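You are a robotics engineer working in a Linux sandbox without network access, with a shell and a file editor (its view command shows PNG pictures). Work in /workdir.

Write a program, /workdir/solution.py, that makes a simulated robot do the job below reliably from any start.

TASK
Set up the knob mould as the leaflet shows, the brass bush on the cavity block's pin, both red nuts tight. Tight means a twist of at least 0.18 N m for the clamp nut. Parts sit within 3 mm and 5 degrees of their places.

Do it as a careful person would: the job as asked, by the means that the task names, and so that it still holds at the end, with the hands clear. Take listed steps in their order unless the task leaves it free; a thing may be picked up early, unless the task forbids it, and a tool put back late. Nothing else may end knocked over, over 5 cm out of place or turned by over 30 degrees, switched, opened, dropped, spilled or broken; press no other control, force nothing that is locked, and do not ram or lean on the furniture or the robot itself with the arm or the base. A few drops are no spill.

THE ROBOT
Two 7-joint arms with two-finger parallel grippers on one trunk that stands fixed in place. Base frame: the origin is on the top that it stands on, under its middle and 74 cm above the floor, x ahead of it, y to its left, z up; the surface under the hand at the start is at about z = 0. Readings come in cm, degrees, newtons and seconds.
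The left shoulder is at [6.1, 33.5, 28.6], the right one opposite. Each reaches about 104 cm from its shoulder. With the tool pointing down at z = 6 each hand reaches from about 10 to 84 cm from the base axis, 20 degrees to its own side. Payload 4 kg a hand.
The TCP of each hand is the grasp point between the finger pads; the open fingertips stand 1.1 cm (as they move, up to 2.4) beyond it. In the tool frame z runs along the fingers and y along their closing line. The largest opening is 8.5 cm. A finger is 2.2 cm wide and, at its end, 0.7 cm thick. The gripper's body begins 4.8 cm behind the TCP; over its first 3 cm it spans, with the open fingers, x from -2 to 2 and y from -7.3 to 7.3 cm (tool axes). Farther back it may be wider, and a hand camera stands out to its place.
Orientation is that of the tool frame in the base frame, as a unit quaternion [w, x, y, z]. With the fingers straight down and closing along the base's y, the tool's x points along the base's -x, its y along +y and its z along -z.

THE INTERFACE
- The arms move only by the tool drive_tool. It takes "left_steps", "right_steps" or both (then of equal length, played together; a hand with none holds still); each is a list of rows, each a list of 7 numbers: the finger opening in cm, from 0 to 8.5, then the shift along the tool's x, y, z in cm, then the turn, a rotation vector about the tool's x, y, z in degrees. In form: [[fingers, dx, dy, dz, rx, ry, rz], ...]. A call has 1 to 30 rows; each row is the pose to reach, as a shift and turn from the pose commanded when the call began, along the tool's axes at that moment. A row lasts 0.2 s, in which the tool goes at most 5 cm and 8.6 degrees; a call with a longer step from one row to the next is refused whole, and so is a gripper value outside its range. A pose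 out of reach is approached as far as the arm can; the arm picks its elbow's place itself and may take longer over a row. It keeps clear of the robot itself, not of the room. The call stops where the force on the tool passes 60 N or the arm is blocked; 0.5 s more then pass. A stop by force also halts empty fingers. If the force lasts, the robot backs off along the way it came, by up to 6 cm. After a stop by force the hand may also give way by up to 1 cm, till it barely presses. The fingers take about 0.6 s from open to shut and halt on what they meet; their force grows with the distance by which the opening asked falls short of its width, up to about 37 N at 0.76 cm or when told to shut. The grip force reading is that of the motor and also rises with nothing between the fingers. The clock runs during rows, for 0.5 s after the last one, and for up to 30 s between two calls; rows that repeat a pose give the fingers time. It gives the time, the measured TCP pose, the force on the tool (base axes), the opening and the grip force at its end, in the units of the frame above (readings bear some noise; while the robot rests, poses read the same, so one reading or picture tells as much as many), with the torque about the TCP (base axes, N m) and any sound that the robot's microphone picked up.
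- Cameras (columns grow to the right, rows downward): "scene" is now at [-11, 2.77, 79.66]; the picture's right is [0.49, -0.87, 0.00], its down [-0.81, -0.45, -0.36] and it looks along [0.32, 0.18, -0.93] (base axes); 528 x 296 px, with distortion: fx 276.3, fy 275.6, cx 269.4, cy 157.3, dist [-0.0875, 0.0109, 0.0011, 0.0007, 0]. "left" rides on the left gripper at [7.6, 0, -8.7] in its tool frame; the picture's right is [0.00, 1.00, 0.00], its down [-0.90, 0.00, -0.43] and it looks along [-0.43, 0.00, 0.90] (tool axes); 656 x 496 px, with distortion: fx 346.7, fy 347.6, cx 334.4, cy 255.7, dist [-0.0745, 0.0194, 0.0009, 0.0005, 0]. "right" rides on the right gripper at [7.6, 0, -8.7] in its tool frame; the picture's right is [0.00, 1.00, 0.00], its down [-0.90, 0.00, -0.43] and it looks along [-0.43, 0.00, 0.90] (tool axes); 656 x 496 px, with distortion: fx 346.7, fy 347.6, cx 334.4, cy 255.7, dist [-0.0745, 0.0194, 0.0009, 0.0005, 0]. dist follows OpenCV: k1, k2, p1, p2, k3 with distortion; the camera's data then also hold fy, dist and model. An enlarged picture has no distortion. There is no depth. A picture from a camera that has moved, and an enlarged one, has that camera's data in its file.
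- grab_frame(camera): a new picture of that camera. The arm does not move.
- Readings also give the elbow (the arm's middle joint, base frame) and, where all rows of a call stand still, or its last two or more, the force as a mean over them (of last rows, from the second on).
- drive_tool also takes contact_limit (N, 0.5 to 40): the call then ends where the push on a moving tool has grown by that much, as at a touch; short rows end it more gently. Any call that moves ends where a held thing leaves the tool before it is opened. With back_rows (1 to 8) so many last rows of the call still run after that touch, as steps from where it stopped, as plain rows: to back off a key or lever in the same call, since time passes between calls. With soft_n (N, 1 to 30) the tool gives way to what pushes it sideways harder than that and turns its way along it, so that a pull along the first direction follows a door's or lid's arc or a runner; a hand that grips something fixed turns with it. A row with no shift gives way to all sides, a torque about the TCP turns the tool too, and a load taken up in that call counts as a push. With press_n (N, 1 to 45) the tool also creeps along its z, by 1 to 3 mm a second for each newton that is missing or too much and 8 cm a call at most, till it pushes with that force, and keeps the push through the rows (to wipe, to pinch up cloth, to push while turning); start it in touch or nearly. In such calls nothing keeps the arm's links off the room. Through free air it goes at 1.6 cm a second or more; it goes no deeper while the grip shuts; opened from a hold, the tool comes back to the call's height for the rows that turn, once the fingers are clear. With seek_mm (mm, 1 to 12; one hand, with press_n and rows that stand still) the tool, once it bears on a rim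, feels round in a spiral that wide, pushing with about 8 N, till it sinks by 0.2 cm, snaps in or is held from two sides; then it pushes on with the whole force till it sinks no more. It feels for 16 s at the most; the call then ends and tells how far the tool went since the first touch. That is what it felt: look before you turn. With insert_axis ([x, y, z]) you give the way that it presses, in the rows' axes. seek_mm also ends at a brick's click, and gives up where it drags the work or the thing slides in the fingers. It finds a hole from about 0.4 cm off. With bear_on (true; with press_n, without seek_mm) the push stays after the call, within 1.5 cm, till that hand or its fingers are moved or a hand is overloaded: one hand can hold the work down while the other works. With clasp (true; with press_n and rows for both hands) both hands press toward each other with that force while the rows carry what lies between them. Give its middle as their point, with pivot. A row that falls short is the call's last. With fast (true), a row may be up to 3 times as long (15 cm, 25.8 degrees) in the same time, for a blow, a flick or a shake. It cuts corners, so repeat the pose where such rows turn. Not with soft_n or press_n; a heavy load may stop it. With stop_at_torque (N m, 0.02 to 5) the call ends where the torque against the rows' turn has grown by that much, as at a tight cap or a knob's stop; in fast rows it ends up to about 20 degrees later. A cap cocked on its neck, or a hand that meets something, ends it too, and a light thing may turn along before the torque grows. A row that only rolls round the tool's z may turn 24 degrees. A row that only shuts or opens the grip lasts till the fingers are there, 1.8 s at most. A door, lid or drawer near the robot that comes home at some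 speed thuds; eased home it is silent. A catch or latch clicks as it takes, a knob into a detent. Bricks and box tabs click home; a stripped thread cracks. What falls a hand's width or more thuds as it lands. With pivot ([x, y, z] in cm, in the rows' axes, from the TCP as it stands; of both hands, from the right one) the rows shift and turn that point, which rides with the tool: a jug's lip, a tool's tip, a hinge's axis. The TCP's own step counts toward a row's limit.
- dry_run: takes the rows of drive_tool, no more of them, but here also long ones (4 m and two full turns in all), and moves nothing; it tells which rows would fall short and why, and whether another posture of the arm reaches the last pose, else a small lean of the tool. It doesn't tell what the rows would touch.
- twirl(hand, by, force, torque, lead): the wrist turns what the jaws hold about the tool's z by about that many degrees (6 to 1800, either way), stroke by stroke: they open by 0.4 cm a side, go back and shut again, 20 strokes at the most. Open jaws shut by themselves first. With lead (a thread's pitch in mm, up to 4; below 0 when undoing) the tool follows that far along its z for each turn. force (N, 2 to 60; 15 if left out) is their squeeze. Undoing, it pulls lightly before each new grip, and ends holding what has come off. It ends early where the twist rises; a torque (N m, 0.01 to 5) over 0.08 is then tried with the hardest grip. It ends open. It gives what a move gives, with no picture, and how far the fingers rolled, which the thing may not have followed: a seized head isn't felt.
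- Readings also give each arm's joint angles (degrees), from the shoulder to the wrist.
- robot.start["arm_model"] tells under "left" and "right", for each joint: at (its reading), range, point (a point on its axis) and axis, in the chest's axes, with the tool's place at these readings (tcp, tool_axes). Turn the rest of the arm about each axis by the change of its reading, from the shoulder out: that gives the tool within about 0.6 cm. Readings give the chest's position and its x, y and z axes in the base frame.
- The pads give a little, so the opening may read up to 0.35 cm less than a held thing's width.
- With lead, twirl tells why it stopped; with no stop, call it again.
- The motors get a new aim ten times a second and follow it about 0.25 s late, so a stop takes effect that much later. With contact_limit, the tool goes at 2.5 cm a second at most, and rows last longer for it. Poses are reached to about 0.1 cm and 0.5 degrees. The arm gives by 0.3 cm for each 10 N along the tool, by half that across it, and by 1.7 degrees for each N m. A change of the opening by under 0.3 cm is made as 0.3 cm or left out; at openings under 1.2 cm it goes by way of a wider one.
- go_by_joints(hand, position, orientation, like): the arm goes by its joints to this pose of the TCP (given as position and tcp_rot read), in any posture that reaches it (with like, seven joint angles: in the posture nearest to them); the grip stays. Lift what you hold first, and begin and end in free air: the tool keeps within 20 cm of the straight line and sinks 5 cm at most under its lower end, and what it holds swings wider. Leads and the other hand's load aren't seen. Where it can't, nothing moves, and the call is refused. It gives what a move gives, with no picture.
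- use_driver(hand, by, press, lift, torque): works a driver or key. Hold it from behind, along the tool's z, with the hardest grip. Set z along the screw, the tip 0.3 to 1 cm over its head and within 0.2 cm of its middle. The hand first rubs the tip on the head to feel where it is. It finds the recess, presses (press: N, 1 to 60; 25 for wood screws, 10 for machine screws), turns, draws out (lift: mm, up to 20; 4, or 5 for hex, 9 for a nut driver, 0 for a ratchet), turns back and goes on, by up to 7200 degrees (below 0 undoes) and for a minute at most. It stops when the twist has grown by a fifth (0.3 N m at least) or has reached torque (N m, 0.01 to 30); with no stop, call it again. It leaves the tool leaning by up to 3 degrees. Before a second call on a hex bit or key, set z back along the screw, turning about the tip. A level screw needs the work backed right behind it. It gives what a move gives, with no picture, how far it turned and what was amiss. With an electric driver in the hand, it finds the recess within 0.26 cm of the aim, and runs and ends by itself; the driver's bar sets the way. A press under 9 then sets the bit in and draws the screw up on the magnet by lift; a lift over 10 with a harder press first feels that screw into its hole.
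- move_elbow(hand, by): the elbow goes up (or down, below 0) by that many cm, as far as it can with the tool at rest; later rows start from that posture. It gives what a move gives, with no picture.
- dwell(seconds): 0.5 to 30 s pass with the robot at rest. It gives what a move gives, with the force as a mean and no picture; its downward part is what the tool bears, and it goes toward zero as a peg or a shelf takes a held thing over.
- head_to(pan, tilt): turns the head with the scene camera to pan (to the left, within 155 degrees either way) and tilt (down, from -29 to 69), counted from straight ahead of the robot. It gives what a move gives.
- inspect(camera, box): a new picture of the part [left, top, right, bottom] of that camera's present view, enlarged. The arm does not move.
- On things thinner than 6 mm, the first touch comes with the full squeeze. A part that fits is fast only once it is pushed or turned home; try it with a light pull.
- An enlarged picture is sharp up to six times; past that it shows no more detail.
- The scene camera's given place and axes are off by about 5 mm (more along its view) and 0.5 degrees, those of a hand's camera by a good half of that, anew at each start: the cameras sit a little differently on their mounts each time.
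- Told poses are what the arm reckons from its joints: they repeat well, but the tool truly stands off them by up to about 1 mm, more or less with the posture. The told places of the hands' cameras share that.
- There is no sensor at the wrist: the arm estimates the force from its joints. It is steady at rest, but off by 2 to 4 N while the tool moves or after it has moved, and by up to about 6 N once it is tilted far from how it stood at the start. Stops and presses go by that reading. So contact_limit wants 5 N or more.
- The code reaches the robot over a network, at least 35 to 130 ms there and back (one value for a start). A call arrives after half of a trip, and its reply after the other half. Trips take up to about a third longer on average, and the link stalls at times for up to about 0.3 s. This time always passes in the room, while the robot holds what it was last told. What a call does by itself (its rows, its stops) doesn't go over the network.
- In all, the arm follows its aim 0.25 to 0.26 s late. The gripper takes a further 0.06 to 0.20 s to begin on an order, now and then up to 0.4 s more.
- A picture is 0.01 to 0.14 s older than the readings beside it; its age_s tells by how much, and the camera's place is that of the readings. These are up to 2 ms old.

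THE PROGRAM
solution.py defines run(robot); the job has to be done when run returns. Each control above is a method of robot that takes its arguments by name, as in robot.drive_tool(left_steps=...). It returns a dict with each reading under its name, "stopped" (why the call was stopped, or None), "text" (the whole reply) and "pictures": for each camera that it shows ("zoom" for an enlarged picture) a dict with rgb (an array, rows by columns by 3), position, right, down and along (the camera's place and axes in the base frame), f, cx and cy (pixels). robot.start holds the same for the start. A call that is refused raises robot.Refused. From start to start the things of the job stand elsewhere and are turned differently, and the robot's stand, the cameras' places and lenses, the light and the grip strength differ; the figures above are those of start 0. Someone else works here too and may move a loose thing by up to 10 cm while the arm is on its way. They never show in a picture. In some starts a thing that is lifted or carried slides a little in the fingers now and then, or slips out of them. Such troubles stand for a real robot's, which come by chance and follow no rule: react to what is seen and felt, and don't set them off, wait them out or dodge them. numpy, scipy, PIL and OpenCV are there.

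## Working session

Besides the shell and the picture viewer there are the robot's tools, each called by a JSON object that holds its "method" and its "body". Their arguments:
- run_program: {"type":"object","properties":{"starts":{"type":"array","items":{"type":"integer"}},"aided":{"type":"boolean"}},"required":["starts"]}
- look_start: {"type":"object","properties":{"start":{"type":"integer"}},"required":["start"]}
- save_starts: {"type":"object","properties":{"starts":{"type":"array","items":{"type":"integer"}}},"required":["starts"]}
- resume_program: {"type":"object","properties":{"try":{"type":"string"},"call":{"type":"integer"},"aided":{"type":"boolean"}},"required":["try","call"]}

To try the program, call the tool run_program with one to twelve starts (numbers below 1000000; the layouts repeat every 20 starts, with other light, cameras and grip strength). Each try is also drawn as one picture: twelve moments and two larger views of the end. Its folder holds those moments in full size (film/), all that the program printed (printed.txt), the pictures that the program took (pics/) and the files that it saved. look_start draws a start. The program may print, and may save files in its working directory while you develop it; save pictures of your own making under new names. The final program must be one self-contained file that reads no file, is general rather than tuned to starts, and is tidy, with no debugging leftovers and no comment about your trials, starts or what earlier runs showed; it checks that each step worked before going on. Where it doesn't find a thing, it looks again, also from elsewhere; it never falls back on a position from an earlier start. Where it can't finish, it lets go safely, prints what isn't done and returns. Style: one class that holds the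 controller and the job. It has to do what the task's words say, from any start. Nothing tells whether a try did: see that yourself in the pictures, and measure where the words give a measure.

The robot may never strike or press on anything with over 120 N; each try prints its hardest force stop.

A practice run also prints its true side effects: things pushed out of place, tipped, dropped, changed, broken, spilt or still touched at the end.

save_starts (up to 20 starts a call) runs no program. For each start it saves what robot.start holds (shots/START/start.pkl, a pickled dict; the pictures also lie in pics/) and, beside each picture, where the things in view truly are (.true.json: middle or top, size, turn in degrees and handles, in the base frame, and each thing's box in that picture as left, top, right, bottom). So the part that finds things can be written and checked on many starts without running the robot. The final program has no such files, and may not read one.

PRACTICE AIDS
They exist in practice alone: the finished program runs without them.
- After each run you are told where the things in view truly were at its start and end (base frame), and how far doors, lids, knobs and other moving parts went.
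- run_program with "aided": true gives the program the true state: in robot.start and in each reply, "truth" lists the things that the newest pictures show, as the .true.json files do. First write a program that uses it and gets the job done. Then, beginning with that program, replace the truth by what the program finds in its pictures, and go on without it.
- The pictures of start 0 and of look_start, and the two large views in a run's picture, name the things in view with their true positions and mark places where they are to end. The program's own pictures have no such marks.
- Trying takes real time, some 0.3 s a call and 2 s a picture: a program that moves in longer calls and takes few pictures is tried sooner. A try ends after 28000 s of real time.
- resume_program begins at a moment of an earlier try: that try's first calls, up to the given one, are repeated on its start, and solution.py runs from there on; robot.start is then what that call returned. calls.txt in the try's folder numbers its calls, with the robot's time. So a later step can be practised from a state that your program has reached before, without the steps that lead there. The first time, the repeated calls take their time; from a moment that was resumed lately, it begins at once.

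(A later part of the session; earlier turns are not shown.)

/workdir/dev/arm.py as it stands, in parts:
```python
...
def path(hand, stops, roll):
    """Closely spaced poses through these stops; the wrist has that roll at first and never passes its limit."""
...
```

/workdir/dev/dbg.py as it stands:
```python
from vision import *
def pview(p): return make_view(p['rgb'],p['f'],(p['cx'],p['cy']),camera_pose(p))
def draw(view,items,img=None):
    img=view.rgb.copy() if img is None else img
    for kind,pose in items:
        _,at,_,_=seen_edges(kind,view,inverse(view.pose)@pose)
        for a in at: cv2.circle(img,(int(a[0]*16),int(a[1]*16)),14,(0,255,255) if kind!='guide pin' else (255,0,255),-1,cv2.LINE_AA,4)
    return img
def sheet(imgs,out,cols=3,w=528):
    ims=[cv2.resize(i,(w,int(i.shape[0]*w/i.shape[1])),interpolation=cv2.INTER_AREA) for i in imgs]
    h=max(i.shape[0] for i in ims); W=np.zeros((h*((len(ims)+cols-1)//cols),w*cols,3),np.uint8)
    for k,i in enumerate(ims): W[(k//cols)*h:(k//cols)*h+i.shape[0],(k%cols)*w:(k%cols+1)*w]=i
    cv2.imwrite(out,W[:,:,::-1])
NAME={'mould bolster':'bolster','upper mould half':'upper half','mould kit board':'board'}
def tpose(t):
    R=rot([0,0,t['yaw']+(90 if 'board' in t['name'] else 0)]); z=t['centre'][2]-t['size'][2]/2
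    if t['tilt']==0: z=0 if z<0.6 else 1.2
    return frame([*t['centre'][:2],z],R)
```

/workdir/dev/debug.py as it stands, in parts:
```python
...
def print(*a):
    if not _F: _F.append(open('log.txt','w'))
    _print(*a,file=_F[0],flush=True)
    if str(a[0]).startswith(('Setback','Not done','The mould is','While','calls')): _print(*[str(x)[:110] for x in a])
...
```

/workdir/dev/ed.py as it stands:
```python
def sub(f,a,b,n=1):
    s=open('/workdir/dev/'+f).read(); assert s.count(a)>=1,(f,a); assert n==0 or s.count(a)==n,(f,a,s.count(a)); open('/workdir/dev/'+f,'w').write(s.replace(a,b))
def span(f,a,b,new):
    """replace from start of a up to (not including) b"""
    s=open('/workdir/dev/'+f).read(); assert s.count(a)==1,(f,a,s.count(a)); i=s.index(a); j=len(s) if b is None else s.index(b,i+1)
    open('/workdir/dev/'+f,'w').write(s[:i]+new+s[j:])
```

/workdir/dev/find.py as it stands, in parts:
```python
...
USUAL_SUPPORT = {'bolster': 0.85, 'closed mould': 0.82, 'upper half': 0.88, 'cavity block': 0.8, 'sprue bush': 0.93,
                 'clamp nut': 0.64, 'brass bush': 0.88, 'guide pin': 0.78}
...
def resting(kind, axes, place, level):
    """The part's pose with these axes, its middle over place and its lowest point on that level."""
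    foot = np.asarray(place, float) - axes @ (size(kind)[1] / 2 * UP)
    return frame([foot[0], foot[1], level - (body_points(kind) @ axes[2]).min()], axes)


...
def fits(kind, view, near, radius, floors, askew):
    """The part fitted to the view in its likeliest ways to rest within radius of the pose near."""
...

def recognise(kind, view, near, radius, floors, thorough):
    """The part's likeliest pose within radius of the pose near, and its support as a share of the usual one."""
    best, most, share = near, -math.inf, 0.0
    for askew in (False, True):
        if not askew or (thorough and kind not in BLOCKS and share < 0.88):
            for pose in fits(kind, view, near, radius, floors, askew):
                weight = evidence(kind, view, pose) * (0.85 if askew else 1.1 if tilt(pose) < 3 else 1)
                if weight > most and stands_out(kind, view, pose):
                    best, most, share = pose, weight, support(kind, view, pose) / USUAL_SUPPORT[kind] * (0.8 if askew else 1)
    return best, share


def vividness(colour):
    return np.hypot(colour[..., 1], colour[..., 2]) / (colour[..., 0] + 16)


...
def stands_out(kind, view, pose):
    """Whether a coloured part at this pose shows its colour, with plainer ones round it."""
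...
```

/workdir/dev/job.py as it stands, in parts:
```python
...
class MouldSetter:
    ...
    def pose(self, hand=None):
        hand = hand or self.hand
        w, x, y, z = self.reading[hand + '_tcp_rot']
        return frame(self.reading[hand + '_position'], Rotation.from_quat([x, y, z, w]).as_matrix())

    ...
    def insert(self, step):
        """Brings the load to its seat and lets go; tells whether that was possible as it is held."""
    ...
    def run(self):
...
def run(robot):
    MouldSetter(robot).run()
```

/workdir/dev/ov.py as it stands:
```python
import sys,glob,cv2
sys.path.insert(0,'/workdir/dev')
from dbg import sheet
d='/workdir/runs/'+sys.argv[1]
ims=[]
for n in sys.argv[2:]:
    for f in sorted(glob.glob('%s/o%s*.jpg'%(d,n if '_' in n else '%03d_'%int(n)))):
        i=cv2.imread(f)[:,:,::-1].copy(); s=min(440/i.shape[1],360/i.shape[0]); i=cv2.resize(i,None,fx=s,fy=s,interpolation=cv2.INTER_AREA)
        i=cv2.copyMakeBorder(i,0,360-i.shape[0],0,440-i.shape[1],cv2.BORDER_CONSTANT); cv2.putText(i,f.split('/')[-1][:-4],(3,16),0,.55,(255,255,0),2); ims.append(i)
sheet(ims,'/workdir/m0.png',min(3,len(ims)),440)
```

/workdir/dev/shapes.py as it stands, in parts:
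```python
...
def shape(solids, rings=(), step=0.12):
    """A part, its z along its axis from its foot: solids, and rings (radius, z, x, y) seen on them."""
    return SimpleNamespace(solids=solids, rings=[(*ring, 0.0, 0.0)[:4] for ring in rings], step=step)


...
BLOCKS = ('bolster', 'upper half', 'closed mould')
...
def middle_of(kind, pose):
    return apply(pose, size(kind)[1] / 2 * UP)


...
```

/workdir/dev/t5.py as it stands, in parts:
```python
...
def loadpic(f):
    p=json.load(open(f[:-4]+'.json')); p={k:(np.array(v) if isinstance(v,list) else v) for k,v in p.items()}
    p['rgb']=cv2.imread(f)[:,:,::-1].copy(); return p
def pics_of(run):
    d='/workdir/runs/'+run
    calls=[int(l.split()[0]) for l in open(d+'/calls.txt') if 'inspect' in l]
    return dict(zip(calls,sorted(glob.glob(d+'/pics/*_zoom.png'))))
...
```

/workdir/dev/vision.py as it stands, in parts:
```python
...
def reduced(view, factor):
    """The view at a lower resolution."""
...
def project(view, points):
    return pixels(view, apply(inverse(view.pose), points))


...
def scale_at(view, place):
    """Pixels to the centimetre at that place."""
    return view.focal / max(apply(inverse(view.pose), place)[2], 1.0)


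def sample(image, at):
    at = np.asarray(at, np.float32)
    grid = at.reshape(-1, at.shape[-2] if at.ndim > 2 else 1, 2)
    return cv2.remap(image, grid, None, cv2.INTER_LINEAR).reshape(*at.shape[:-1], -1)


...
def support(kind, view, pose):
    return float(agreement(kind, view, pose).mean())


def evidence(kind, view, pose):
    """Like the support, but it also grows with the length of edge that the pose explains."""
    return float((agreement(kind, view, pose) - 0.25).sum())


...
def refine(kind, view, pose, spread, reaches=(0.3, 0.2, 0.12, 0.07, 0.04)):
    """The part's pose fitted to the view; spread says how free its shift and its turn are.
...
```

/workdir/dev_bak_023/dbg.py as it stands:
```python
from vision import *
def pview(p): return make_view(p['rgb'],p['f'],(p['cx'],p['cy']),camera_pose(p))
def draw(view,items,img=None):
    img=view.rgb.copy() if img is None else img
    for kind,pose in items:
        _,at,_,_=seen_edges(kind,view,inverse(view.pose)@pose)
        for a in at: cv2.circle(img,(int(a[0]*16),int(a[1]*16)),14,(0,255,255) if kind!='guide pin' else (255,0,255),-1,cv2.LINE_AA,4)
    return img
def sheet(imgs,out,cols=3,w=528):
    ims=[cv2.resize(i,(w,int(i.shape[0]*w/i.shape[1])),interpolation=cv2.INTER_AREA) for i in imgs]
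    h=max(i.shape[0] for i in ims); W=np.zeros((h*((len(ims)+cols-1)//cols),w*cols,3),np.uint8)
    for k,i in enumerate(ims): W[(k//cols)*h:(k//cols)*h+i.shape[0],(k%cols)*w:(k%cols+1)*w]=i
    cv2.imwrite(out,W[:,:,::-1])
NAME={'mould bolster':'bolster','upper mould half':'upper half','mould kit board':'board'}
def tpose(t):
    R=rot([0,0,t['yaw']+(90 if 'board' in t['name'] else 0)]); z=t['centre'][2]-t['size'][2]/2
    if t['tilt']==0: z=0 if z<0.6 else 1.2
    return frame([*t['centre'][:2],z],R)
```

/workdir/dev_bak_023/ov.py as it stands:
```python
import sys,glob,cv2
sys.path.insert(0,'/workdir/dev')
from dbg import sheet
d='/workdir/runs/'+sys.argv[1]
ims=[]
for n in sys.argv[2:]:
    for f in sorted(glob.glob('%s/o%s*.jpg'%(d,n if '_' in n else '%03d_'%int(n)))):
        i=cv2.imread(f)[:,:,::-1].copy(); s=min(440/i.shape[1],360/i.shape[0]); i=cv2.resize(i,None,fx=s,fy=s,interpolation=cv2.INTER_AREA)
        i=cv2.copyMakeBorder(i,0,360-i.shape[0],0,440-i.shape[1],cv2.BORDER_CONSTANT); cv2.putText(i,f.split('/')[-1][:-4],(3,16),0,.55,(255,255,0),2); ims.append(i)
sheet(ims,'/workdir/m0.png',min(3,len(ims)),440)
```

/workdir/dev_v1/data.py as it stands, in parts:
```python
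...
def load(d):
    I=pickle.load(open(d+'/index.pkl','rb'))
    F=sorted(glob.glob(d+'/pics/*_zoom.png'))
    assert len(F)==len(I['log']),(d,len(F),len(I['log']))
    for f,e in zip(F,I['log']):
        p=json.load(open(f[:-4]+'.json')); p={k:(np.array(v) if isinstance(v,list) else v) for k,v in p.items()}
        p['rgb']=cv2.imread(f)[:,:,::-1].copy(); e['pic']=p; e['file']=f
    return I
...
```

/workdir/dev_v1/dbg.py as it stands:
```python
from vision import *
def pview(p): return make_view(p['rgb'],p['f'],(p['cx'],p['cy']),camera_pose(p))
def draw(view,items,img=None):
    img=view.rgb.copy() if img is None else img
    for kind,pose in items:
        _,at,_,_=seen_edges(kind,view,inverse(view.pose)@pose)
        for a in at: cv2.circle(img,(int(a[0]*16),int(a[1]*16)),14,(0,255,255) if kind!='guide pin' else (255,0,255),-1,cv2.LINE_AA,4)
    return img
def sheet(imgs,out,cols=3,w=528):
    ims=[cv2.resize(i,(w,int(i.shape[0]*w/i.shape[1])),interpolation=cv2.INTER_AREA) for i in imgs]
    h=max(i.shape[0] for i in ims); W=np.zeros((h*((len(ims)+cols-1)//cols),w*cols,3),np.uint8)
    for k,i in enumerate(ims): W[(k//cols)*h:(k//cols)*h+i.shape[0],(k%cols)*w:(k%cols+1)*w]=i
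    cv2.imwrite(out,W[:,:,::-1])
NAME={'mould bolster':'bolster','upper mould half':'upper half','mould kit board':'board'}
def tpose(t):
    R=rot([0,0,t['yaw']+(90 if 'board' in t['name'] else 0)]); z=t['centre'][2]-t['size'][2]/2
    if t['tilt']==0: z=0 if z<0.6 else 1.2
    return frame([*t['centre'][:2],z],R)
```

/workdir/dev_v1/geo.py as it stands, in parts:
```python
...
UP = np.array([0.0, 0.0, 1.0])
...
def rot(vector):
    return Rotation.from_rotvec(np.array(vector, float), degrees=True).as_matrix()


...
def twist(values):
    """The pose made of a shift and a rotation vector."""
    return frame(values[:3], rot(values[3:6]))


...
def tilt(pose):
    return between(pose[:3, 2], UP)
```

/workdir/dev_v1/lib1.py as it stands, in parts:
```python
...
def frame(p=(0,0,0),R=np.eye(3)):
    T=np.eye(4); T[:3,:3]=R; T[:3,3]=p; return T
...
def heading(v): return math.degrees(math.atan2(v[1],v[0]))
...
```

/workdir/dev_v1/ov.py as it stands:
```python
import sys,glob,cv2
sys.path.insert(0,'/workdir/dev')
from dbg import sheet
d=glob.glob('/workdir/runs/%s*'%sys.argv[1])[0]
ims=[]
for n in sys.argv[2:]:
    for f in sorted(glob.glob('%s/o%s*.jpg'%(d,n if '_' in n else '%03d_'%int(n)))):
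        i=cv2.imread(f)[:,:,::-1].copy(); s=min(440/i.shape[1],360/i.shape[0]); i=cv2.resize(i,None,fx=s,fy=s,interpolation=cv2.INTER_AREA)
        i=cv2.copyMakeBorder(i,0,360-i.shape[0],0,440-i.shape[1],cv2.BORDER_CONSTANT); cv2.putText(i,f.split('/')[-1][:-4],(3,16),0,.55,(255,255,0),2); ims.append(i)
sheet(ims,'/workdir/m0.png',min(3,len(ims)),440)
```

```bash
cd /workdir && grep -E "search|see guide|Setback" runs/025_start64/log.txt | cut -c1-150 | sed -n 22,100p; cat dev/vision.py
```

```text
  #316 t447 r search [24. 10.  1.] [('guide pin', array([14.8, 15.5,  2.5]), 60, 0.75)]
  #321 t456 r see guide pin 0.54 at [13.09 16.31  0.5 ] tilt 90.1
Setback: the guide pin is not where it was seen.
  #352 t499 r search [15. 15.  3.] []
  #355 t506 r search [24. 10.  1.] [('guide pin', array([14.8, 15.3,  2.5]), 61, 0.73)]
  #361 t519 r see guide pin 0.52 at [15.95 17.49  0.46] tilt 57.8
Setback: the guide pin is not where it was seen.
  #393 t564 r search [15. 15.  3.] [('guide pin', array([12.4, 16.6,  1.9]), 0, 0.67)]
  #398 t572 r see guide pin 0.44 at [12.66 17.35  1.9 ] tilt 57.2
Setback: the guide pin is not where it was seen.
  #428 t607 r search [12. 17.  2.] [('guide pin', array([21.7, 16.3,  3.9]), 90, 0.72)]
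  #433 t621 r see guide pin 0.45 at [20.72 16.08  6.16] tilt 37.2
Setback: the guide pin is not where it was seen.
  #469 t668 l search [22. 16.  4.] []
  #472 t673 l search [24. 10.  1.] []
  #475 t678 l search [20. 19. -0.] []
  #478 t684 l search [21.  1. -0.] []
  #481 t689 l search [37. 19. -0.] []
  #484 t696 l search [ 3. 18. -0.] [('guide pin', array([15.7, 25.6,  1.7]), 90, 1.0)]
  #495 t719 r see guide pin 0.49 at [17.46 25.67  1.7 ] tilt 90.0
Setback: the guide pin is not where it was seen.
  #526 t758 r search [16. 26.  2.] [('guide pin', array([21.6, 16.5,  3.9]), 90, 0.86)]
  #531 t771 r see guide pin 0.48 at [20.17 16.54  5.13] tilt 39.9
Setback: the guide pin is not where it was seen.
  #562 t808 r search [22. 17.  4.] [('guide pin', array([14. , 17.2,  1.1]), 71, 0.64)]
  #567 t818 r see guide pin 0.48 at [13.18 16.43  0.5 ] tilt 90.0
Setback: the guide pin is not where it was seen.
  #598 t862 r search [14. 17.  1.] []
  #601 t867 r search [24. 10.  1.] []
  #604 t872 r search [20. 19. -0.] []
  #607 t878 r search [ 3. 18. -0.] [('guide pin', array([15.2, 26. ,  0.5]), 90, 0.82)]
  #612 t886 r see guide pin 0.36 at [17.57 26.98  3.48] tilt 37.2
Setback: the guide pin is not where it was seen.
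  #644 t925 r search [15. 26.  1.] []
  #647 t930 r search [24. 10.  1.] []
  #650 t934 r search [20. 19. -0.] []
  #653 t940 r search [20. 37.  0.] []
  #656 t948 r search [ 3. 18. -0.] [('guide pin', array([11.6, 16. ,  3. ]), 50, 0.81)]
  #667 t970 l see guide pin 0.97 at [13.31 16.75  0.51] tilt 89.6
  #679 t991 r see guide pin 0.48 at [13.33 16.81  0.5 ] tilt 90.1
Setback: the guide pin is not where it was seen.
  #708 t1026 r search [12. 16.  3.] [('guide pin', array([16.5, 18.2,  3.1]), 1, 0.66)]
  #713 t1033 r see guide pin 0.47 at [16.56 16.57  1.71] tilt 63.7
Setback: the guide pin is not where it was seen.
  #744 t1067 r search [17. 18.  3.] []
  #747 t1072 r search [24. 10.  1.] []
  #750 t1077 r search [20. 19. -0.] []
  #753 t1082 r search [ 3. 18. -0.] [('guide pin', array([14.7, 13.3,  2. ]), 19, 0.79)]
  #759 t1094 r see guide pin 0.51 at [16.49 13.27  1.7 ] tilt 90.0
Setback: the guide pin is not where it was seen.
  #791 t1134 r search [15. 13.  2.] [('guide pin', array([16.6, 17.9,  3.1]), 1, 0.65)]
  #796 t1140 r see guide pin 0.42 at [16.26 15.9   2.05] tilt 61.9
Setback: the guide pin is not where it was seen.
  #825 t1172 r search [17. 18.  3.] []
  #828 t1178 r search [24. 10.  1.] []
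  #831 t1183 r search [20. 19. -0.] []
  #834 t1193 r search [ 3. 18. -0.] []
  #838 t1201 r search [21.  1. -0.] []
  #848 t1223 l search [20. 37.  0.] [('guide pin', array([29.3, 34.8,  3.2]), 13, 0.99)]
  #860 t1247 r see guide pin 0.63 at [29.57 34.24  3.15] tilt 20.5
Setback: the guide pin is not where it was seen.
  #896 t1295 l search [29. 35.  3.] [('guide pin', array([39. , 42.7,  3. ]), 32, 0.76)]
  #901 t1302 l see guide pin 0.63 at [39.5  37.35  4.34] tilt 90.2
Setback: the guide pin is not where it was seen.
  #932 t1342 l search [39. 43.  3.] [('guide pin', array([29., 34.,  3.]), 36, 0.74)]
Setback: the fingers have no room at the guide pin.
from shapes import *
# ---------------------------------------------------------------- fitting shapes to pictures

def outline(kind, eye):
    """Points on the part's edges and on its contour as seen from eye, with their tangents."""
    part = SHAPES[kind]
    points, tangents = [], []

    def line(a, b):
        count = max(1, round(np.linalg.norm(b - a) / part.step))
        points.append(a + np.outer((np.arange(count) + 0.5) / count, b - a))
        tangents.append(np.tile((b - a) / np.linalg.norm(b - a), (count, 1)))

    def ring(radius, z, x, y):
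        angle = np.linspace(0, 2 * np.pi, max(16, round(2 * np.pi * radius / part.step)), endpoint=False)
        cos, sin = np.cos(angle), np.sin(angle)
        points.append(np.c_[x + radius * cos, y + radius * sin, np.full_like(cos, z)])
        tangents.append(np.c_[-sin, cos, 0 * cos])

    for solid in part.solids:
        middle, half = solid.middle, solid.half
        if solid.round:
            out = (eye - middle)[:2]
            spread = math.acos(min(1.0, half[0] / max(np.linalg.norm(out), 1e-6)))
            for side in (-1, 1):
                ring(half[0], middle[2] + side * half[2], *middle[:2])
                angle = math.atan2(out[1], out[0]) + side * spread
                edge = middle + half[0] * np.array([math.cos(angle), math.sin(angle), 0])
                if np.linalg.norm(out) > half[0] + 0.1 * abs(eye[2] - middle[2]):
                    line(edge - half[2] * UP, edge + half[2] * UP)
        else:
            for axis, a, b in itertools.product(range(3), (-1, 1), (-1, 1)):
                line(middle + half * np.roll([-1, a, b], axis), middle + half * np.roll([1, a, b], axis))
    for values in part.rings:
        ring(*values)
    return np.vstack(points), np.vstack(tangents)


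def hidden(points, eye, solids, margin):
    """Which of the points lie behind the solids, these grown by margin."""
    result = np.zeros(len(points), bool)
    way = points - eye
    way = np.where(np.abs(way) < 1e-9, 1e-9, way)
    for solid in solids:
        start, half = eye - solid.middle, solid.half + margin
        a, b = (-half - start) / way, (half - start) / way
        enter, leave = np.minimum(a, b).max(1), np.maximum(a, b).min(1)
        if solid.round:
            square = (way[:, :2] ** 2).sum(1)
            closest = -(way[:, :2] @ start[:2]) / square
            root = closest ** 2 - (start[:2] @ start[:2] - half[0] ** 2) / square
            span = np.where(root > 0, np.sqrt(np.abs(root)), -1.0)
            enter, leave = np.maximum(enter, closest - span), np.minimum(leave, closest + span)
        result |= (enter < leave) & (enter < 1) & (leave > 0)
    return result


def make_view(rgb, focal, centre, pose, valid=None):
    """An undistorted picture with its camera and a field that tells how its edges run."""
    colour = cv2.cvtColor(rgb.astype(np.float32) / 255, cv2.COLOR_RGB2Lab)
    smooth = cv2.GaussianBlur(colour * np.float32([1, 1.3, 1.3]), (0, 0), 0.9)
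    gx, gy = cv2.Sobel(smooth, cv2.CV_32F, 1, 0, scale=1 / 8), cv2.Sobel(smooth, cv2.CV_32F, 0, 1, scale=1 / 8)
    energy = (gx * gx + gy * gy).sum(2)
    valid = np.ones(energy.shape, bool) if valid is None else valid
    edges = np.dstack([(gx * gx - gy * gy).sum(2), (2 * gx * gy).sum(2)]) * valid[..., None]
    floor = 4 * float(np.median(energy[valid])) + 0.05
    return SimpleNamespace(rgb=rgb, colour=colour, focal=focal, centre=np.array(centre, float), pose=pose, valid=valid,
                           edges=edges, floor=floor, field=edges / (energy + floor)[..., None], screens=[])


def reduced(view, factor):
    """The view at a lower resolution."""
    if factor > 0.9:
        return view
    rgb = cv2.resize(view.rgb, None, fx=factor, fy=factor, interpolation=cv2.INTER_AREA)
    valid = cv2.resize(view.valid.astype(np.float32), None, fx=factor, fy=factor, interpolation=cv2.INTER_AREA) > 0.99
    small = make_view(rgb, view.focal * factor, (view.centre + 0.5) * factor - 0.5, view.pose, valid)
    small.screens = view.screens
    return small


def pixels(view, local):
    return view.centre + view.focal * local[..., :2] / np.maximum(local[..., 2:], 0.1)


def project(view, points):
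    return pixels(view, apply(inverse(view.pose), points))


def on_level(view, pixel, height):
    """Where the rays through these pixels meet the level plane at that height."""
    flat = (np.asarray(pixel, float) - view.centre) / view.focal
    ray = np.concatenate([flat, np.ones_like(flat[..., :1])], -1) @ view.pose[:3, :3].T
    return view.pose[:3, 3] + ray * (height - view.pose[2, 3]) / ray[..., 2:]


def scale_at(view, place):
    """Pixels to the centimetre at that place."""
    return view.focal / max(apply(inverse(view.pose), place)[2], 1.0)


def sample(image, at):
    at = np.asarray(at, np.float32)
    grid = at.reshape(-1, at.shape[-2] if at.ndim > 2 else 1, 2)
    return cv2.remap(image, grid, None, cv2.INTER_LINEAR).reshape(*at.shape[:-1], -1)


def seen_edges(kind, view, local, clip=True):
    """The edge points that the view should show of a part at this pose in the camera's frame.

    Gives the points, their pixels, their normals in the picture and their share of all facing edges."""
    eye = inverse(local)[:3, 3]
    points, tangents = outline(kind, eye)
    keep = ~hidden(points, eye, SHAPES[kind].solids, -0.012)
    facing = max(keep.sum(), 1)
    at = pixels(view, apply(local, points))
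    if clip:
        keep &= ((at > 2) & (at < np.array(view.valid.shape[::-1]) - 3)).all(1)
        keep[keep] = view.valid[at[keep, 1].astype(int), at[keep, 0].astype(int)]
        for pose, solids in view.screens:
            into = inverse(pose) @ view.pose
            keep &= ~hidden(apply(into @ local, points), into[:3, 3], solids, 0.08)
    along = pixels(view, apply(local, points + 0.01 * tangents)) - at
    normals = along[:, ::-1] * [-1, 1] / (np.linalg.norm(along, axis=1, keepdims=True) + 1e-12)
    return points[keep], at[keep], normals[keep], keep.sum() / facing


def doubled(normals):
    return np.c_[normals[:, 0] ** 2 - normals[:, 1] ** 2, 2 * normals[:, 0] * normals[:, 1]]


def agreement(kind, view, pose):
    """How well the picture bears out each edge point of the part at this pose: near 0 by chance, 1 at best."""
    _, at, normals, share = seen_edges(kind, view, inverse(view.pose) @ pose)
    return (sample(view.field, at) * doubled(normals)).sum(1) if share > 0.2 else np.zeros(1)


def support(kind, view, pose):
    return float(agreement(kind, view, pose).mean())


def evidence(kind, view, pose):
    """Like the support, but it also grows with the length of edge that the pose explains."""
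    return float((agreement(kind, view, pose) - 0.25).sum())


def nearest_edges(view, at, normals, reach):
    """Searches along each normal for an edge; gives the edges' pixels and how clear each is."""
    steps = np.arange(-math.ceil(reach) - 1, math.ceil(reach) + 2)
    profile = sample(view.edges, at[:, None] + steps[:, None] * normals[:, None])
    power = np.maximum((profile * doubled(normals)[:, None]).sum(2), 0)
    height = np.sqrt(power)
    peak = (height[:, 1:-1] > height[:, :-2]) & (height[:, 1:-1] >= height[:, 2:])
    clear = peak * (power / (power + 2 * view.floor))[:, 1:-1]
    best = (clear * np.exp(-(steps[1:-1] / reach) ** 2)).argmax(1)
    rows = np.arange(len(at))
    before, top, after = (height[rows, best + k] for k in range(3))
    offset = steps[best + 1] + np.clip(0.5 * (before - after) / np.minimum(before - 2 * top + after, -1e-9), -1, 1)
    return at + offset[:, None] * normals, clear[rows, best]


def adjust(kind, view, local_of, spread, reaches):
    """Fits parameters, zero at first and held to their spread, so that the part's edges meet the picture's.

    local_of(parameters) gives the part's pose in the camera's frame; reaches are the search widths."""
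    spread = np.array(spread, float)
    values = np.zeros(len(spread))
    for reach in reaches:
        local = local_of(values)
        points, at, normals, _ = seen_edges(kind, view, local)
        if len(points) < 8:
            break
        width = max(reach * view.focal / max(local[2, 3], 1.0), 2.0)
        targets, clear = nearest_edges(view, at, normals, width)
        trials = [pixels(view, apply(local_of(values + 1e-3 * unit), points)) for unit in np.diag(spread)]
        miss, *moved = (((spots - targets) * normals).sum(1) / max(width / 4, 0.6) for spots in [at] + trials)
        slopes = (np.array(moved) - miss).T / 1e-3
        step = np.zeros(len(spread))
        for _ in range(6):
            weight = 16 / len(points) * clear / (1 + (miss + slopes @ step) ** 2)
            step = -np.linalg.solve(slopes.T @ (slopes * weight[:, None]) + np.eye(len(spread)),
                                    slopes.T @ (miss * weight) + values / spread)
        values = values + step * spread
    return values


def displaced(kind, pose, values):
    """The part's pose after a shift and a turn about its middle."""
    middle = frame(middle_of(kind, pose))
    return middle @ twist(values) @ inverse(middle) @ pose


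def refine(kind, view, pose, spread, reaches=(0.3, 0.2, 0.12, 0.07, 0.04)):
    """The part's pose fitted to the view; spread says how free its shift and its turn are.

    The apparent size of a small part tells little of its distance, so it is fitted as well."""
    camera = inverse(view.pose)
    ray = apply(camera, middle_of(kind, pose))
    values = adjust(kind, view, lambda v: shifted(camera @ displaced(kind, pose, v), v[6] * ray),
                    [*spread, 1e-4 if kind in BLOCKS else 0.01], reaches)
    return displaced(kind, pose, values)


def slide(kind, view, pose, radius, count=1):
    """Slides the part's outline over the picture; gives the best matches on its level as (score, pose)."""
    _, at, normals, _ = seen_edges(kind, view, inverse(view.pose) @ pose, clip=False)
    middle = at.mean(0)
    if np.abs(at - middle).max() > 2 * max(view.valid.shape):
        return []
    corner = np.floor(at.min(0)).astype(int)
    cells = np.round(at - corner).astype(int)
    stencil = np.zeros((*(cells.max(0) + 1)[::-1], 2), np.float32)
    np.add.at(stencil, (cells[:, 1], cells[:, 0]), doubled(normals) / len(at))
    room = math.ceil(radius * scale_at(view, pose[:3, 3]))
    patch = cv2.warpAffine(view.field, np.float32([[1, 0, room - corner[0]], [0, 1, room - corner[1]]]),
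                           (stencil.shape[1] + 2 * room, stencil.shape[0] + 2 * room), flags=cv2.INTER_NEAREST)
    scores = cv2.matchTemplate(patch, stencil, cv2.TM_CCORR)
    level = apply(pose, SHAPES[kind].solids[0].middle)[2]
    found = []
    for _ in range(count):
        _, score, _, spot = cv2.minMaxLoc(scores)
        shift = on_level(view, middle + np.array(spot) - room, level) - on_level(view, middle, level)
        found.append((score, shifted(pose, shift)))
        cv2.circle(scores, spot, math.ceil(0.8 * scale_at(view, pose[:3, 3])), -1.0, -1)
    return found


def camera_pose(picture):
    axes = np.array([picture['right'], picture['down'], picture['along']], float).T
    return frame(picture['position'], Rotation.from_matrix(axes).as_matrix())


def plan_view(pictures, area, density):
    """One view straight down, from pictures that a camera took without moving.

    It covers area (x from, x to, y from, y to) with density pixels to the centimetre."""
    eye = np.array(pictures[0]['position'], float)
    pose = frame(eye, np.array([[0.0, -1, 0], [-1, 0, 0], [0, 0, -1]]))
    focal = density * eye[2]
    centre = density * np.array([area[3] - eye[1], area[1] - eye[0]])
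    extent = int(density * (area[3] - area[2])), int(density * (area[1] - area[0]))
    rays = pose[:3, :3] @ np.linalg.inv([[focal, 0, centre[0]], [0, focal, centre[1]], [0, 0, 1]])
    total, weights = np.zeros((*extent[::-1], 3), np.float32), np.zeros(extent[::-1], np.float32)
    for picture in pictures:
        lens = np.array([[picture['f'], 0, picture['cx']], [0, picture['f'], picture['cy']], [0, 0, 1]])
        warp = lens @ camera_pose(picture)[:3, :3].T @ rays
        ramps = [np.minimum(np.arange(n), np.arange(n)[::-1]) for n in picture['rgb'].shape[:2]]
        flags = cv2.INTER_LINEAR | cv2.WARP_INVERSE_MAP
        weight = cv2.warpPerspective(np.outer(*ramps).astype(np.float32), warp, extent, flags=flags)
        total += cv2.warpPerspective(picture['rgb'].astype(np.float32), warp, extent, flags=flags) * weight[..., None]
        weights += weight
    rgb = np.clip(total / np.maximum(weights, 1e-6)[..., None], 0, 255).astype(np.uint8)
    return make_view(rgb, focal, centre, pose, cv2.erode((weights > 0).astype(np.uint8), np.ones((9, 9))) > 0)
```

```bash
cd /workdir && python3 dev/ov.py 025_start64 128 321 567 667 679 495 860 433 361
```

```text
(no output)
```

View /workdir/m0.png

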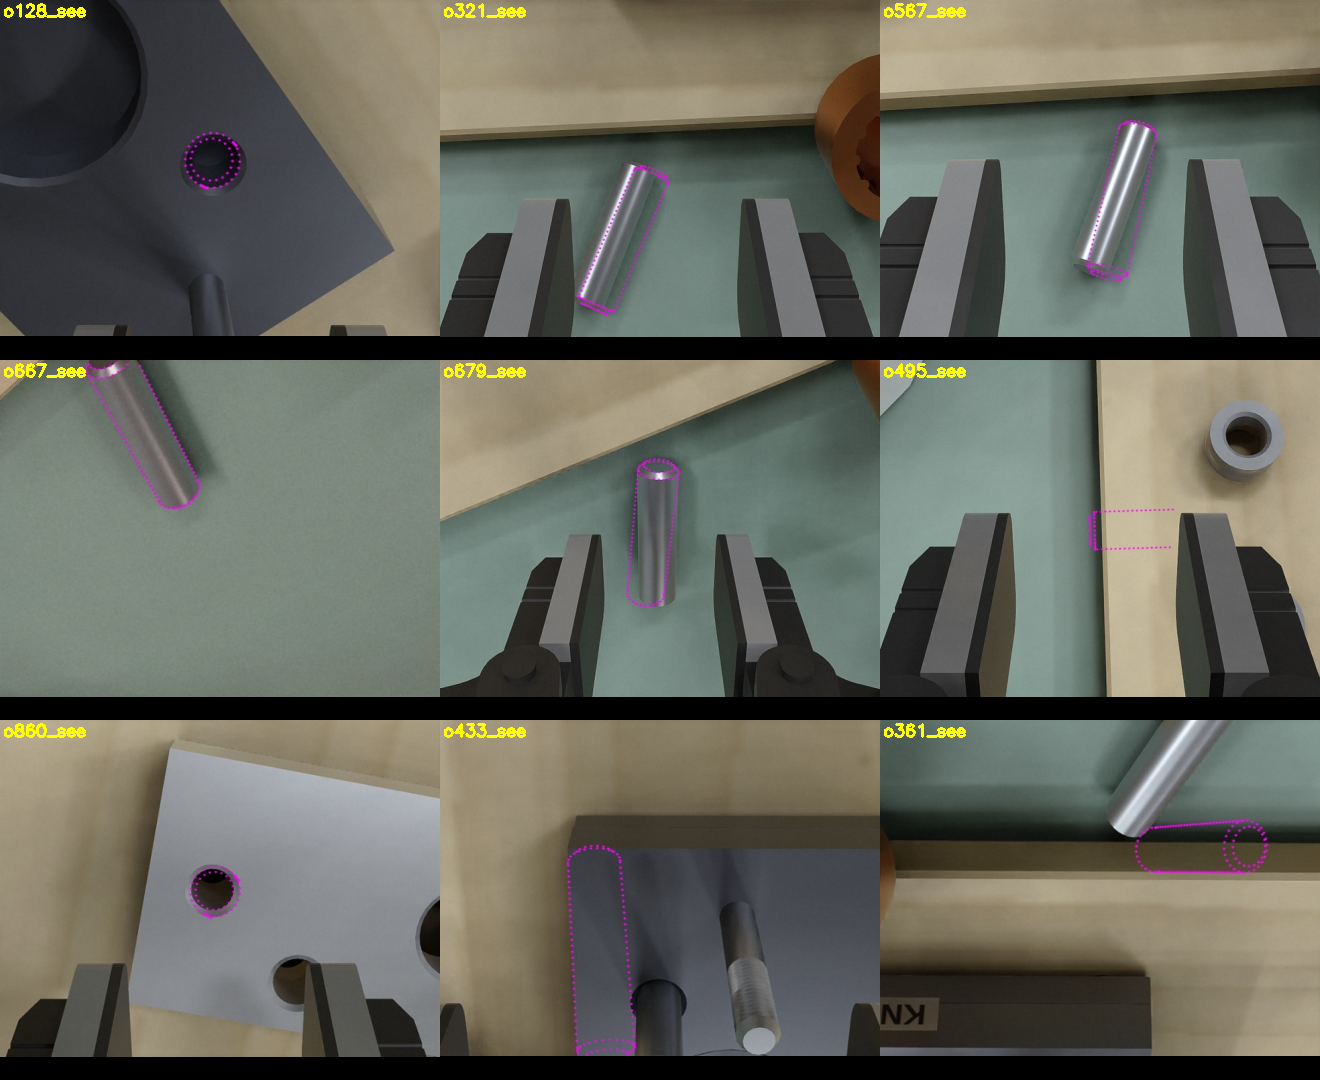

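```bash
cd /workdir && cat dev/dbg.py; grep -E "see guide pin" runs/0*/log.txt | awk '{t=0; for(i=1;i<=NF;i++) if($i=="tilt"){t=$(i+1);break}; if(t>20) print}' | grep -v 025_start64 | cut -c1-150 | tail -50
```

```text
from vision import *
def pview(p): return make_view(p['rgb'],p['f'],(p['cx'],p['cy']),camera_pose(p))
def draw(view,items,img=None):
    img=view.rgb.copy() if img is None else img
    for kind,pose in items:
        _,at,_,_=seen_edges(kind,view,inverse(view.pose)@pose)
        for a in at: cv2.circle(img,(int(a[0]*16),int(a[1]*16)),14,(0,255,255) if kind!='guide pin' else (255,0,255),-1,cv2.LINE_AA,4)
    return img
def sheet(imgs,out,cols=3,w=528):
    ims=[cv2.resize(i,(w,int(i.shape[0]*w/i.shape[1])),interpolation=cv2.INTER_AREA) for i in imgs]
    h=max(i.shape[0] for i in ims); W=np.zeros((h*((len(ims)+cols-1)//cols),w*cols,3),np.uint8)
    for k,i in enumerate(ims): W[(k//cols)*h:(k//cols)*h+i.shape[0],(k%cols)*w:(k%cols+1)*w]=i
    cv2.imwrite(out,W[:,:,::-1])
NAME={'mould bolster':'bolster','upper mould half':'upper half','mould kit board':'board'}
def tpose(t):
    R=rot([0,0,t['yaw']+(90 if 'board' in t['name'] else 0)]); z=t['centre'][2]-t['size'][2]/2
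    if t['tilt']==0: z=0 if z<0.6 else 1.2
    return frame([*t['centre'][:2],z],R)
runs/019_start4/log.txt:  #134 t168 r see guide pin 0.71 at [25.68  6.05  2.47] tilt 24.7
runs/019_start4/log.txt:  #138 t174 r see guide pin 0.51 at [25.32  6.1   2.97] tilt 37.2
```

```bash
cd /workdir/dev && cat > t13.py <<'EOF'
from t5 import *
P=pics_of('025_start64')
C={'r':twist(np.array([0.06,-0.04,0.27,-0.1,-0.01,0.09])),'l':twist(np.array([0.12,-0.01,-0.48,0.27,-0.06,0.01]))}
def hv(c,h='r'):
    v=pview(loadpic(P[c])); v.pose=v.pose@C[h]; return v
if __name__=='__main__':
    ims=[]
    for c,h in ((321,'r'),(567,'r'),(667,'l'),(679,'r')):
        v=hv(c,h); v=reduced(v,60/scale_at(v,[13.3,16.8,.5]))
        best=max((resting('guide pin',rot(a*UP)@rot([0,90,0]),[13.3+dx,16.8+dy,0],0) for a in range(0,180,3) for dx in (-.1,0,.1) for dy in (-.1,0,.1)),key=lambda p:support('guide pin',v,p))
        best=refine('guide pin',v,best,[1,1,.002,1,1,8],(0.1,0.06,0.04))
        print(c,v.rgb.shape,middle_of('guide pin',best).round(2),round(heading(best[:3,2])),round(support('guide pin',v,best)/.78,2),round(v.floor,2))
        m=middle_of('guide pin',best); n=np.cross(best[:3,2],UP)
        line=project(v,m+np.outer(np.arange(-.9,.91,.1),n)); col=sample(cv2.GaussianBlur(v.colour,(0,0),1.5),line)
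        for k in range(3): print('   ',' '.join('%4.0f'%x for x in col[:,k]))
        lab=cv2.GaussianBlur(v.colour,(0,0),1.5)
        ims+= [draw(v,[('guide pin',best)]),np.clip(128+np.dstack([lab[...,1]*6,lab[...,1]*0,lab[...,2]*6]),0,255).astype(np.uint8)]
    sheet(ims,'/workdir/m0.png',4,330)
EOF
python3 t13.py
```

```text
321 (502, 656, 3) [13.33 16.87  0.5 ] 158 0.48 0.68
      36   35   40   39   48   49   41   55   90   54   39   38   39   41   43   44   45   47   48
      -7   -7   -6   -2   -1   -0   -1   -1   -1   -1   -2   -4   -7   -8   -8   -8   -8   -8   -7
       2    2    0   -1   -2   -3   -2   -3   -4   -2    1    2    2    2    1    1    1    1    1
567 (502, 656, 3) [13.3  16.79  0.5 ] 161 0.48 0.66
      42   40   39   43   46   71   75   49   58   97   63   43   42   41   44   47   48   49   50
      -8   -8   -7   -4   -2   -1   -1   -0   -0   -2   -0   -2   -6   -8   -8   -8   -8   -8   -8
       2    2    2    2   -0   -4   -4   -2   -3   -2   -3    1    1    1    1    1    2    1    1
667 (429, 561, 3) [13.3  16.75  0.5 ] 158 0.97 1.05
      35   34   29   23   35   39   38   39   44   49   42   43   46   47   46   47   48   48   49
      -6   -6   -5   -5   -5   -4   -2   -0    2    2    2    1    1    0   -2   -6   -6   -6   -6
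       4    4    4    4    3    2    2    2    2    2    1    2    1    1    2    4    4    4    4
679 (502, 656, 3) [13.26 16.69  0.5 ] 158 0.96 0.61
      43   43   43   41   40   39   37   40   46   38   34   39   43   39   33   29   32   37   41
      -9   -9   -9   -8   -7   -4   -1   -0    0   -0   -0   -1   -2   -4   -7   -7   -7   -8   -8
       2    2    2    2    2    1   -1   -1   -1   -1   -1   -2   -1    2    2    1    2    2    2
```

View /workdir/m0.png

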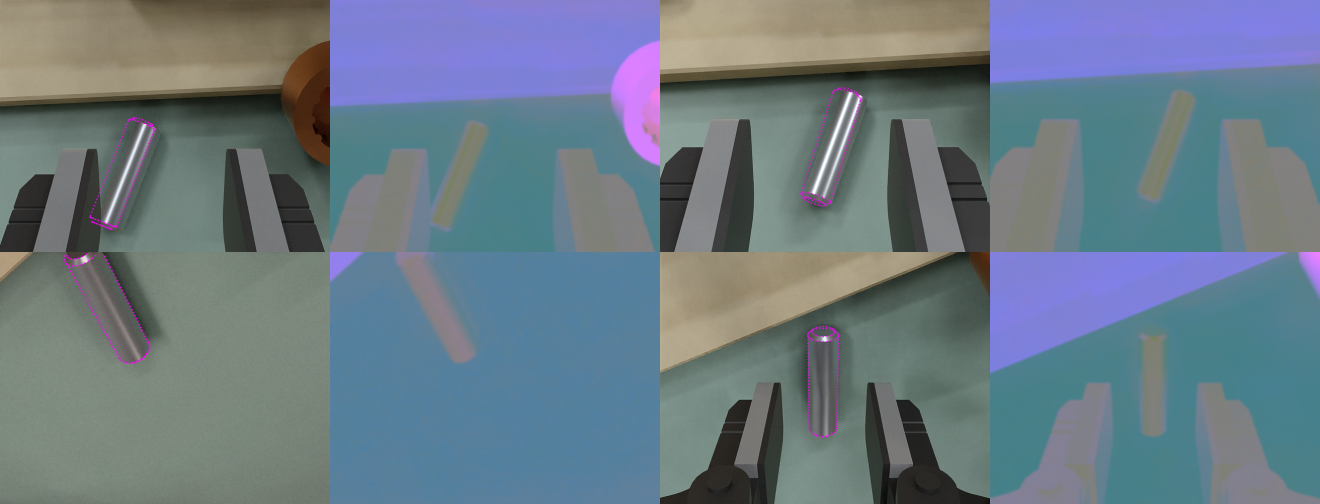

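```bash
cd /workdir && python3 - <<'EOF'
import sys; sys.path.insert(0,'dev')
from ed import *
span('vision.py',"def make_view(","def reduced(",'''def edges_of(colour, valid):
    """How strongly and which way the edges of a Lab picture run, its noise floor, and the edges as shares."""
    smooth = cv2.GaussianBlur(colour, (0, 0), 0.9)
    gx, gy = cv2.Sobel(smooth, cv2.CV_32F, 1, 0, scale=1 / 8), cv2.Sobel(smooth, cv2.CV_32F, 0, 1, scale=1 / 8)
    energy = (gx * gx + gy * gy).sum(2)
    edges = np.dstack([(gx * gx - gy * gy).sum(2), (2 * gx * gy).sum(2)]) * valid[..., None]
    floor = 4 * float(np.median(energy[valid])) + 0.05 if valid.any() else 1.0
    return dict(edges=edges, floor=floor, field=edges / (energy + floor)[..., None])


def make_view(rgb, focal, centre, pose, valid=None):
    """An undistorted picture with its camera and a field that tells how its edges run."""
    colour = cv2.cvtColor(rgb.astype(np.float32) / 255, cv2.COLOR_RGB2Lab)
    valid = np.ones(rgb.shape[:2], bool) if valid is None else valid
    return SimpleNamespace(rgb=rgb, colour=colour, focal=focal, centre=np.array(centre, float), pose=pose, valid=valid,
                           screens=[], **edges_of(colour * np.float32([1, 1.3, 1.3]), valid))


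def by_tint(view, place):
    """A coarse view with only the edges between tints: these outline bare steel, and ignore its highlights."""
    view = reduced(view, 14 / scale_at(view, place))
    shown = cv2.erode((view.valid & (view.colour[..., 0] > 0)).astype(np.uint8), np.ones((5, 5))) > 0
    return SimpleNamespace(**{**vars(view), **edges_of(view.colour * np.float32([0, 1, 1]), shown)})


''')
span('find.py',"def recognise(","def vividness(",'''def recognise(kind, view, near, radius, floors, thorough):
    """The part's likeliest pose within radius of the pose near, and its support as a share of the usual one."""
    best, most, share = near, -math.inf, 0.0
    for askew, tint in itertools.product((False, True), (False, True)[:1 + (kind == 'guide pin')]):
        if not askew or (thorough and kind not in BLOCKS and share < 0.88):
            picture = by_tint(view, near[:3, 3]) if tint else view
            for pose in fits(kind, picture, near, radius, floors, askew):
                weight = evidence(kind, picture, pose) * (0.85 if askew else 1.1 if tilt(pose) < 3 else 1)
                if weight > most and stands_out(kind, view, pose):
                    best, most = pose, weight
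                    share = support(kind, picture, pose) / USUAL_SUPPORT[kind] * (0.8 if askew else 1)
    return best, share


''')
EOF
cd dev && cat > t14.py <<'EOF'
from t13 import *
board=frame([30.3,10,0],rot(2*UP)); F=[('board',board)]
true=resting('guide pin',rot(158*UP)@rot([0,90,0]),[13.3,16.8,0],0)
ims=[]
for c,h,near in ((321,'r',[14.8,15.5,.5]),(567,'r',[14,17.2,.1]),(667,'l',[11.6,16,1]),(679,'r',[13.3,16.8,-1]),(398,'r',[12.4,16.6,0]),(361,'r',[14.8,15.3,.5]),(128,'r',[25.5,6.4,1.1]),(495,'r',[15.7,25.6,0]),(860,'r',[29.3,34.8,1.2])):
    v=hv(c,h); v=reduced(v,60/scale_at(v,[13.3,16.8,.5])); t=time.process_time()
    p,s=recognise('guide pin',v,frame(near),2.0,F,True); tv=by_tint(v,near)
    print(c,middle_of('guide pin',p).round(2),round(tilt(p)),round(heading(p[:3,2])),round(s,2),'| full %.2f tint %.2f floor %.3f'%(support('guide pin',v,p),support('guide pin',tv,p),tv.floor),round(time.process_time()-t,1))
    ims.append(draw(v,[('guide pin',p)]))
sheet(ims,'/workdir/m0.png',3,400)
EOF
python3 t14.py
```

```text
321 [13.26 16.69  0.5 ] 90 154 0.71 | full 0.36 tint 0.55 floor 0.222 1.1
567 [13.24 16.55  0.5 ] 90 160 0.77 | full 0.30 tint 0.60 floor 0.194 1.1
667 [13.31 16.74  0.51] 90 158 0.97 | full 0.76 tint 0.69 floor 0.139 0.1
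679 [11.75 17.29 -1.15] 1 105 0.7 | full 0.44 tint 0.68 floor 0.151 1.2
398 [13.7  16.32 -0.98] 76 -18 0.6 | full 0.31 tint 0.59 floor 0.136 0.7
361 [13.33 16.59  0.5 ] 90 161 0.89 | full 0.50 tint 0.69 floor 0.338 0.2
128 [26.89  4.57  2.73] 51 -85 0.48 | full 0.35 tint 0.47 floor 0.128 0.6
495 [13.77 25.86  0.5 ] 90 0 0.55 | full 0.31 tint 0.43 floor 0.174 1.1
860 [28.13 35.11  1.7 ] 90 95 0.61 | full 0.30 tint 0.48 floor 0.123 0.6
```

View /workdir/m0.png

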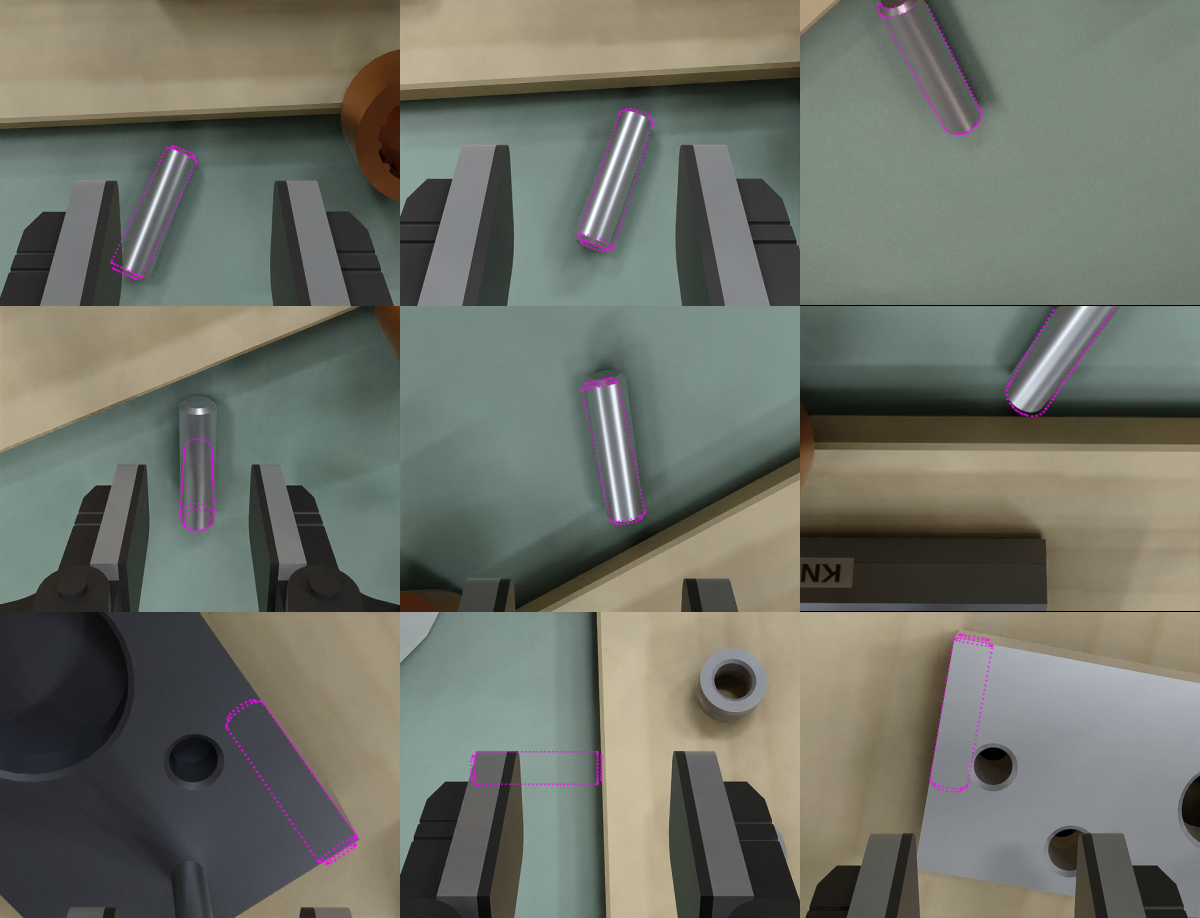

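```bash
cd /workdir && python3 - <<'EOF'
import json,glob
f=sorted(glob.glob('shots/*/pics/*scene*.true.json')+glob.glob('shots/*/*.true.json'))[0]
t=json.load(open(f)); t=t if isinstance(t,list) else t.get('things',t)
print([x for x in t if 'pin' in x['name'] or 'cavity' in x['name']][:2])
EOF
cat dev/build.py; ls shots | head -30 | tr '\n' ' '
```

```text
[{'name': 'cavity block', 'centre': [15.2, -8.7, 2.1], 'size': [4.0, 4.0, 3.0], 'yaw': -135.0, 'tilt': 21, 'foot_top_z': [-0.3, 4.5], 'box': [340, 192, 354, 207]}]
import sys,re
out=''
for f in ('geo','shapes','vision','find','arm','job'):
    s=open('/workdir/dev/%s.py'%f).read()
    if f!='geo': s='\n\n'+s.split('\n',1)[1]
    out+=s
if 'final' in sys.argv:
    out=re.sub(r'\n    def log\(self, \*values\):\n        pass\n','',out)
    out=re.sub(r'^ *self\.log\(.*\n','',out,flags=re.M)
else: out+=open('/workdir/dev/debug.py').read()
open('/workdir/solution.py','w').write(out)
compile(out,'solution.py','exec'); print(out.count('\n'),'lines')
0 1 10 11 12 13 14 15 16 17 18 19 2 3 4 5 6 7 8 9 
```

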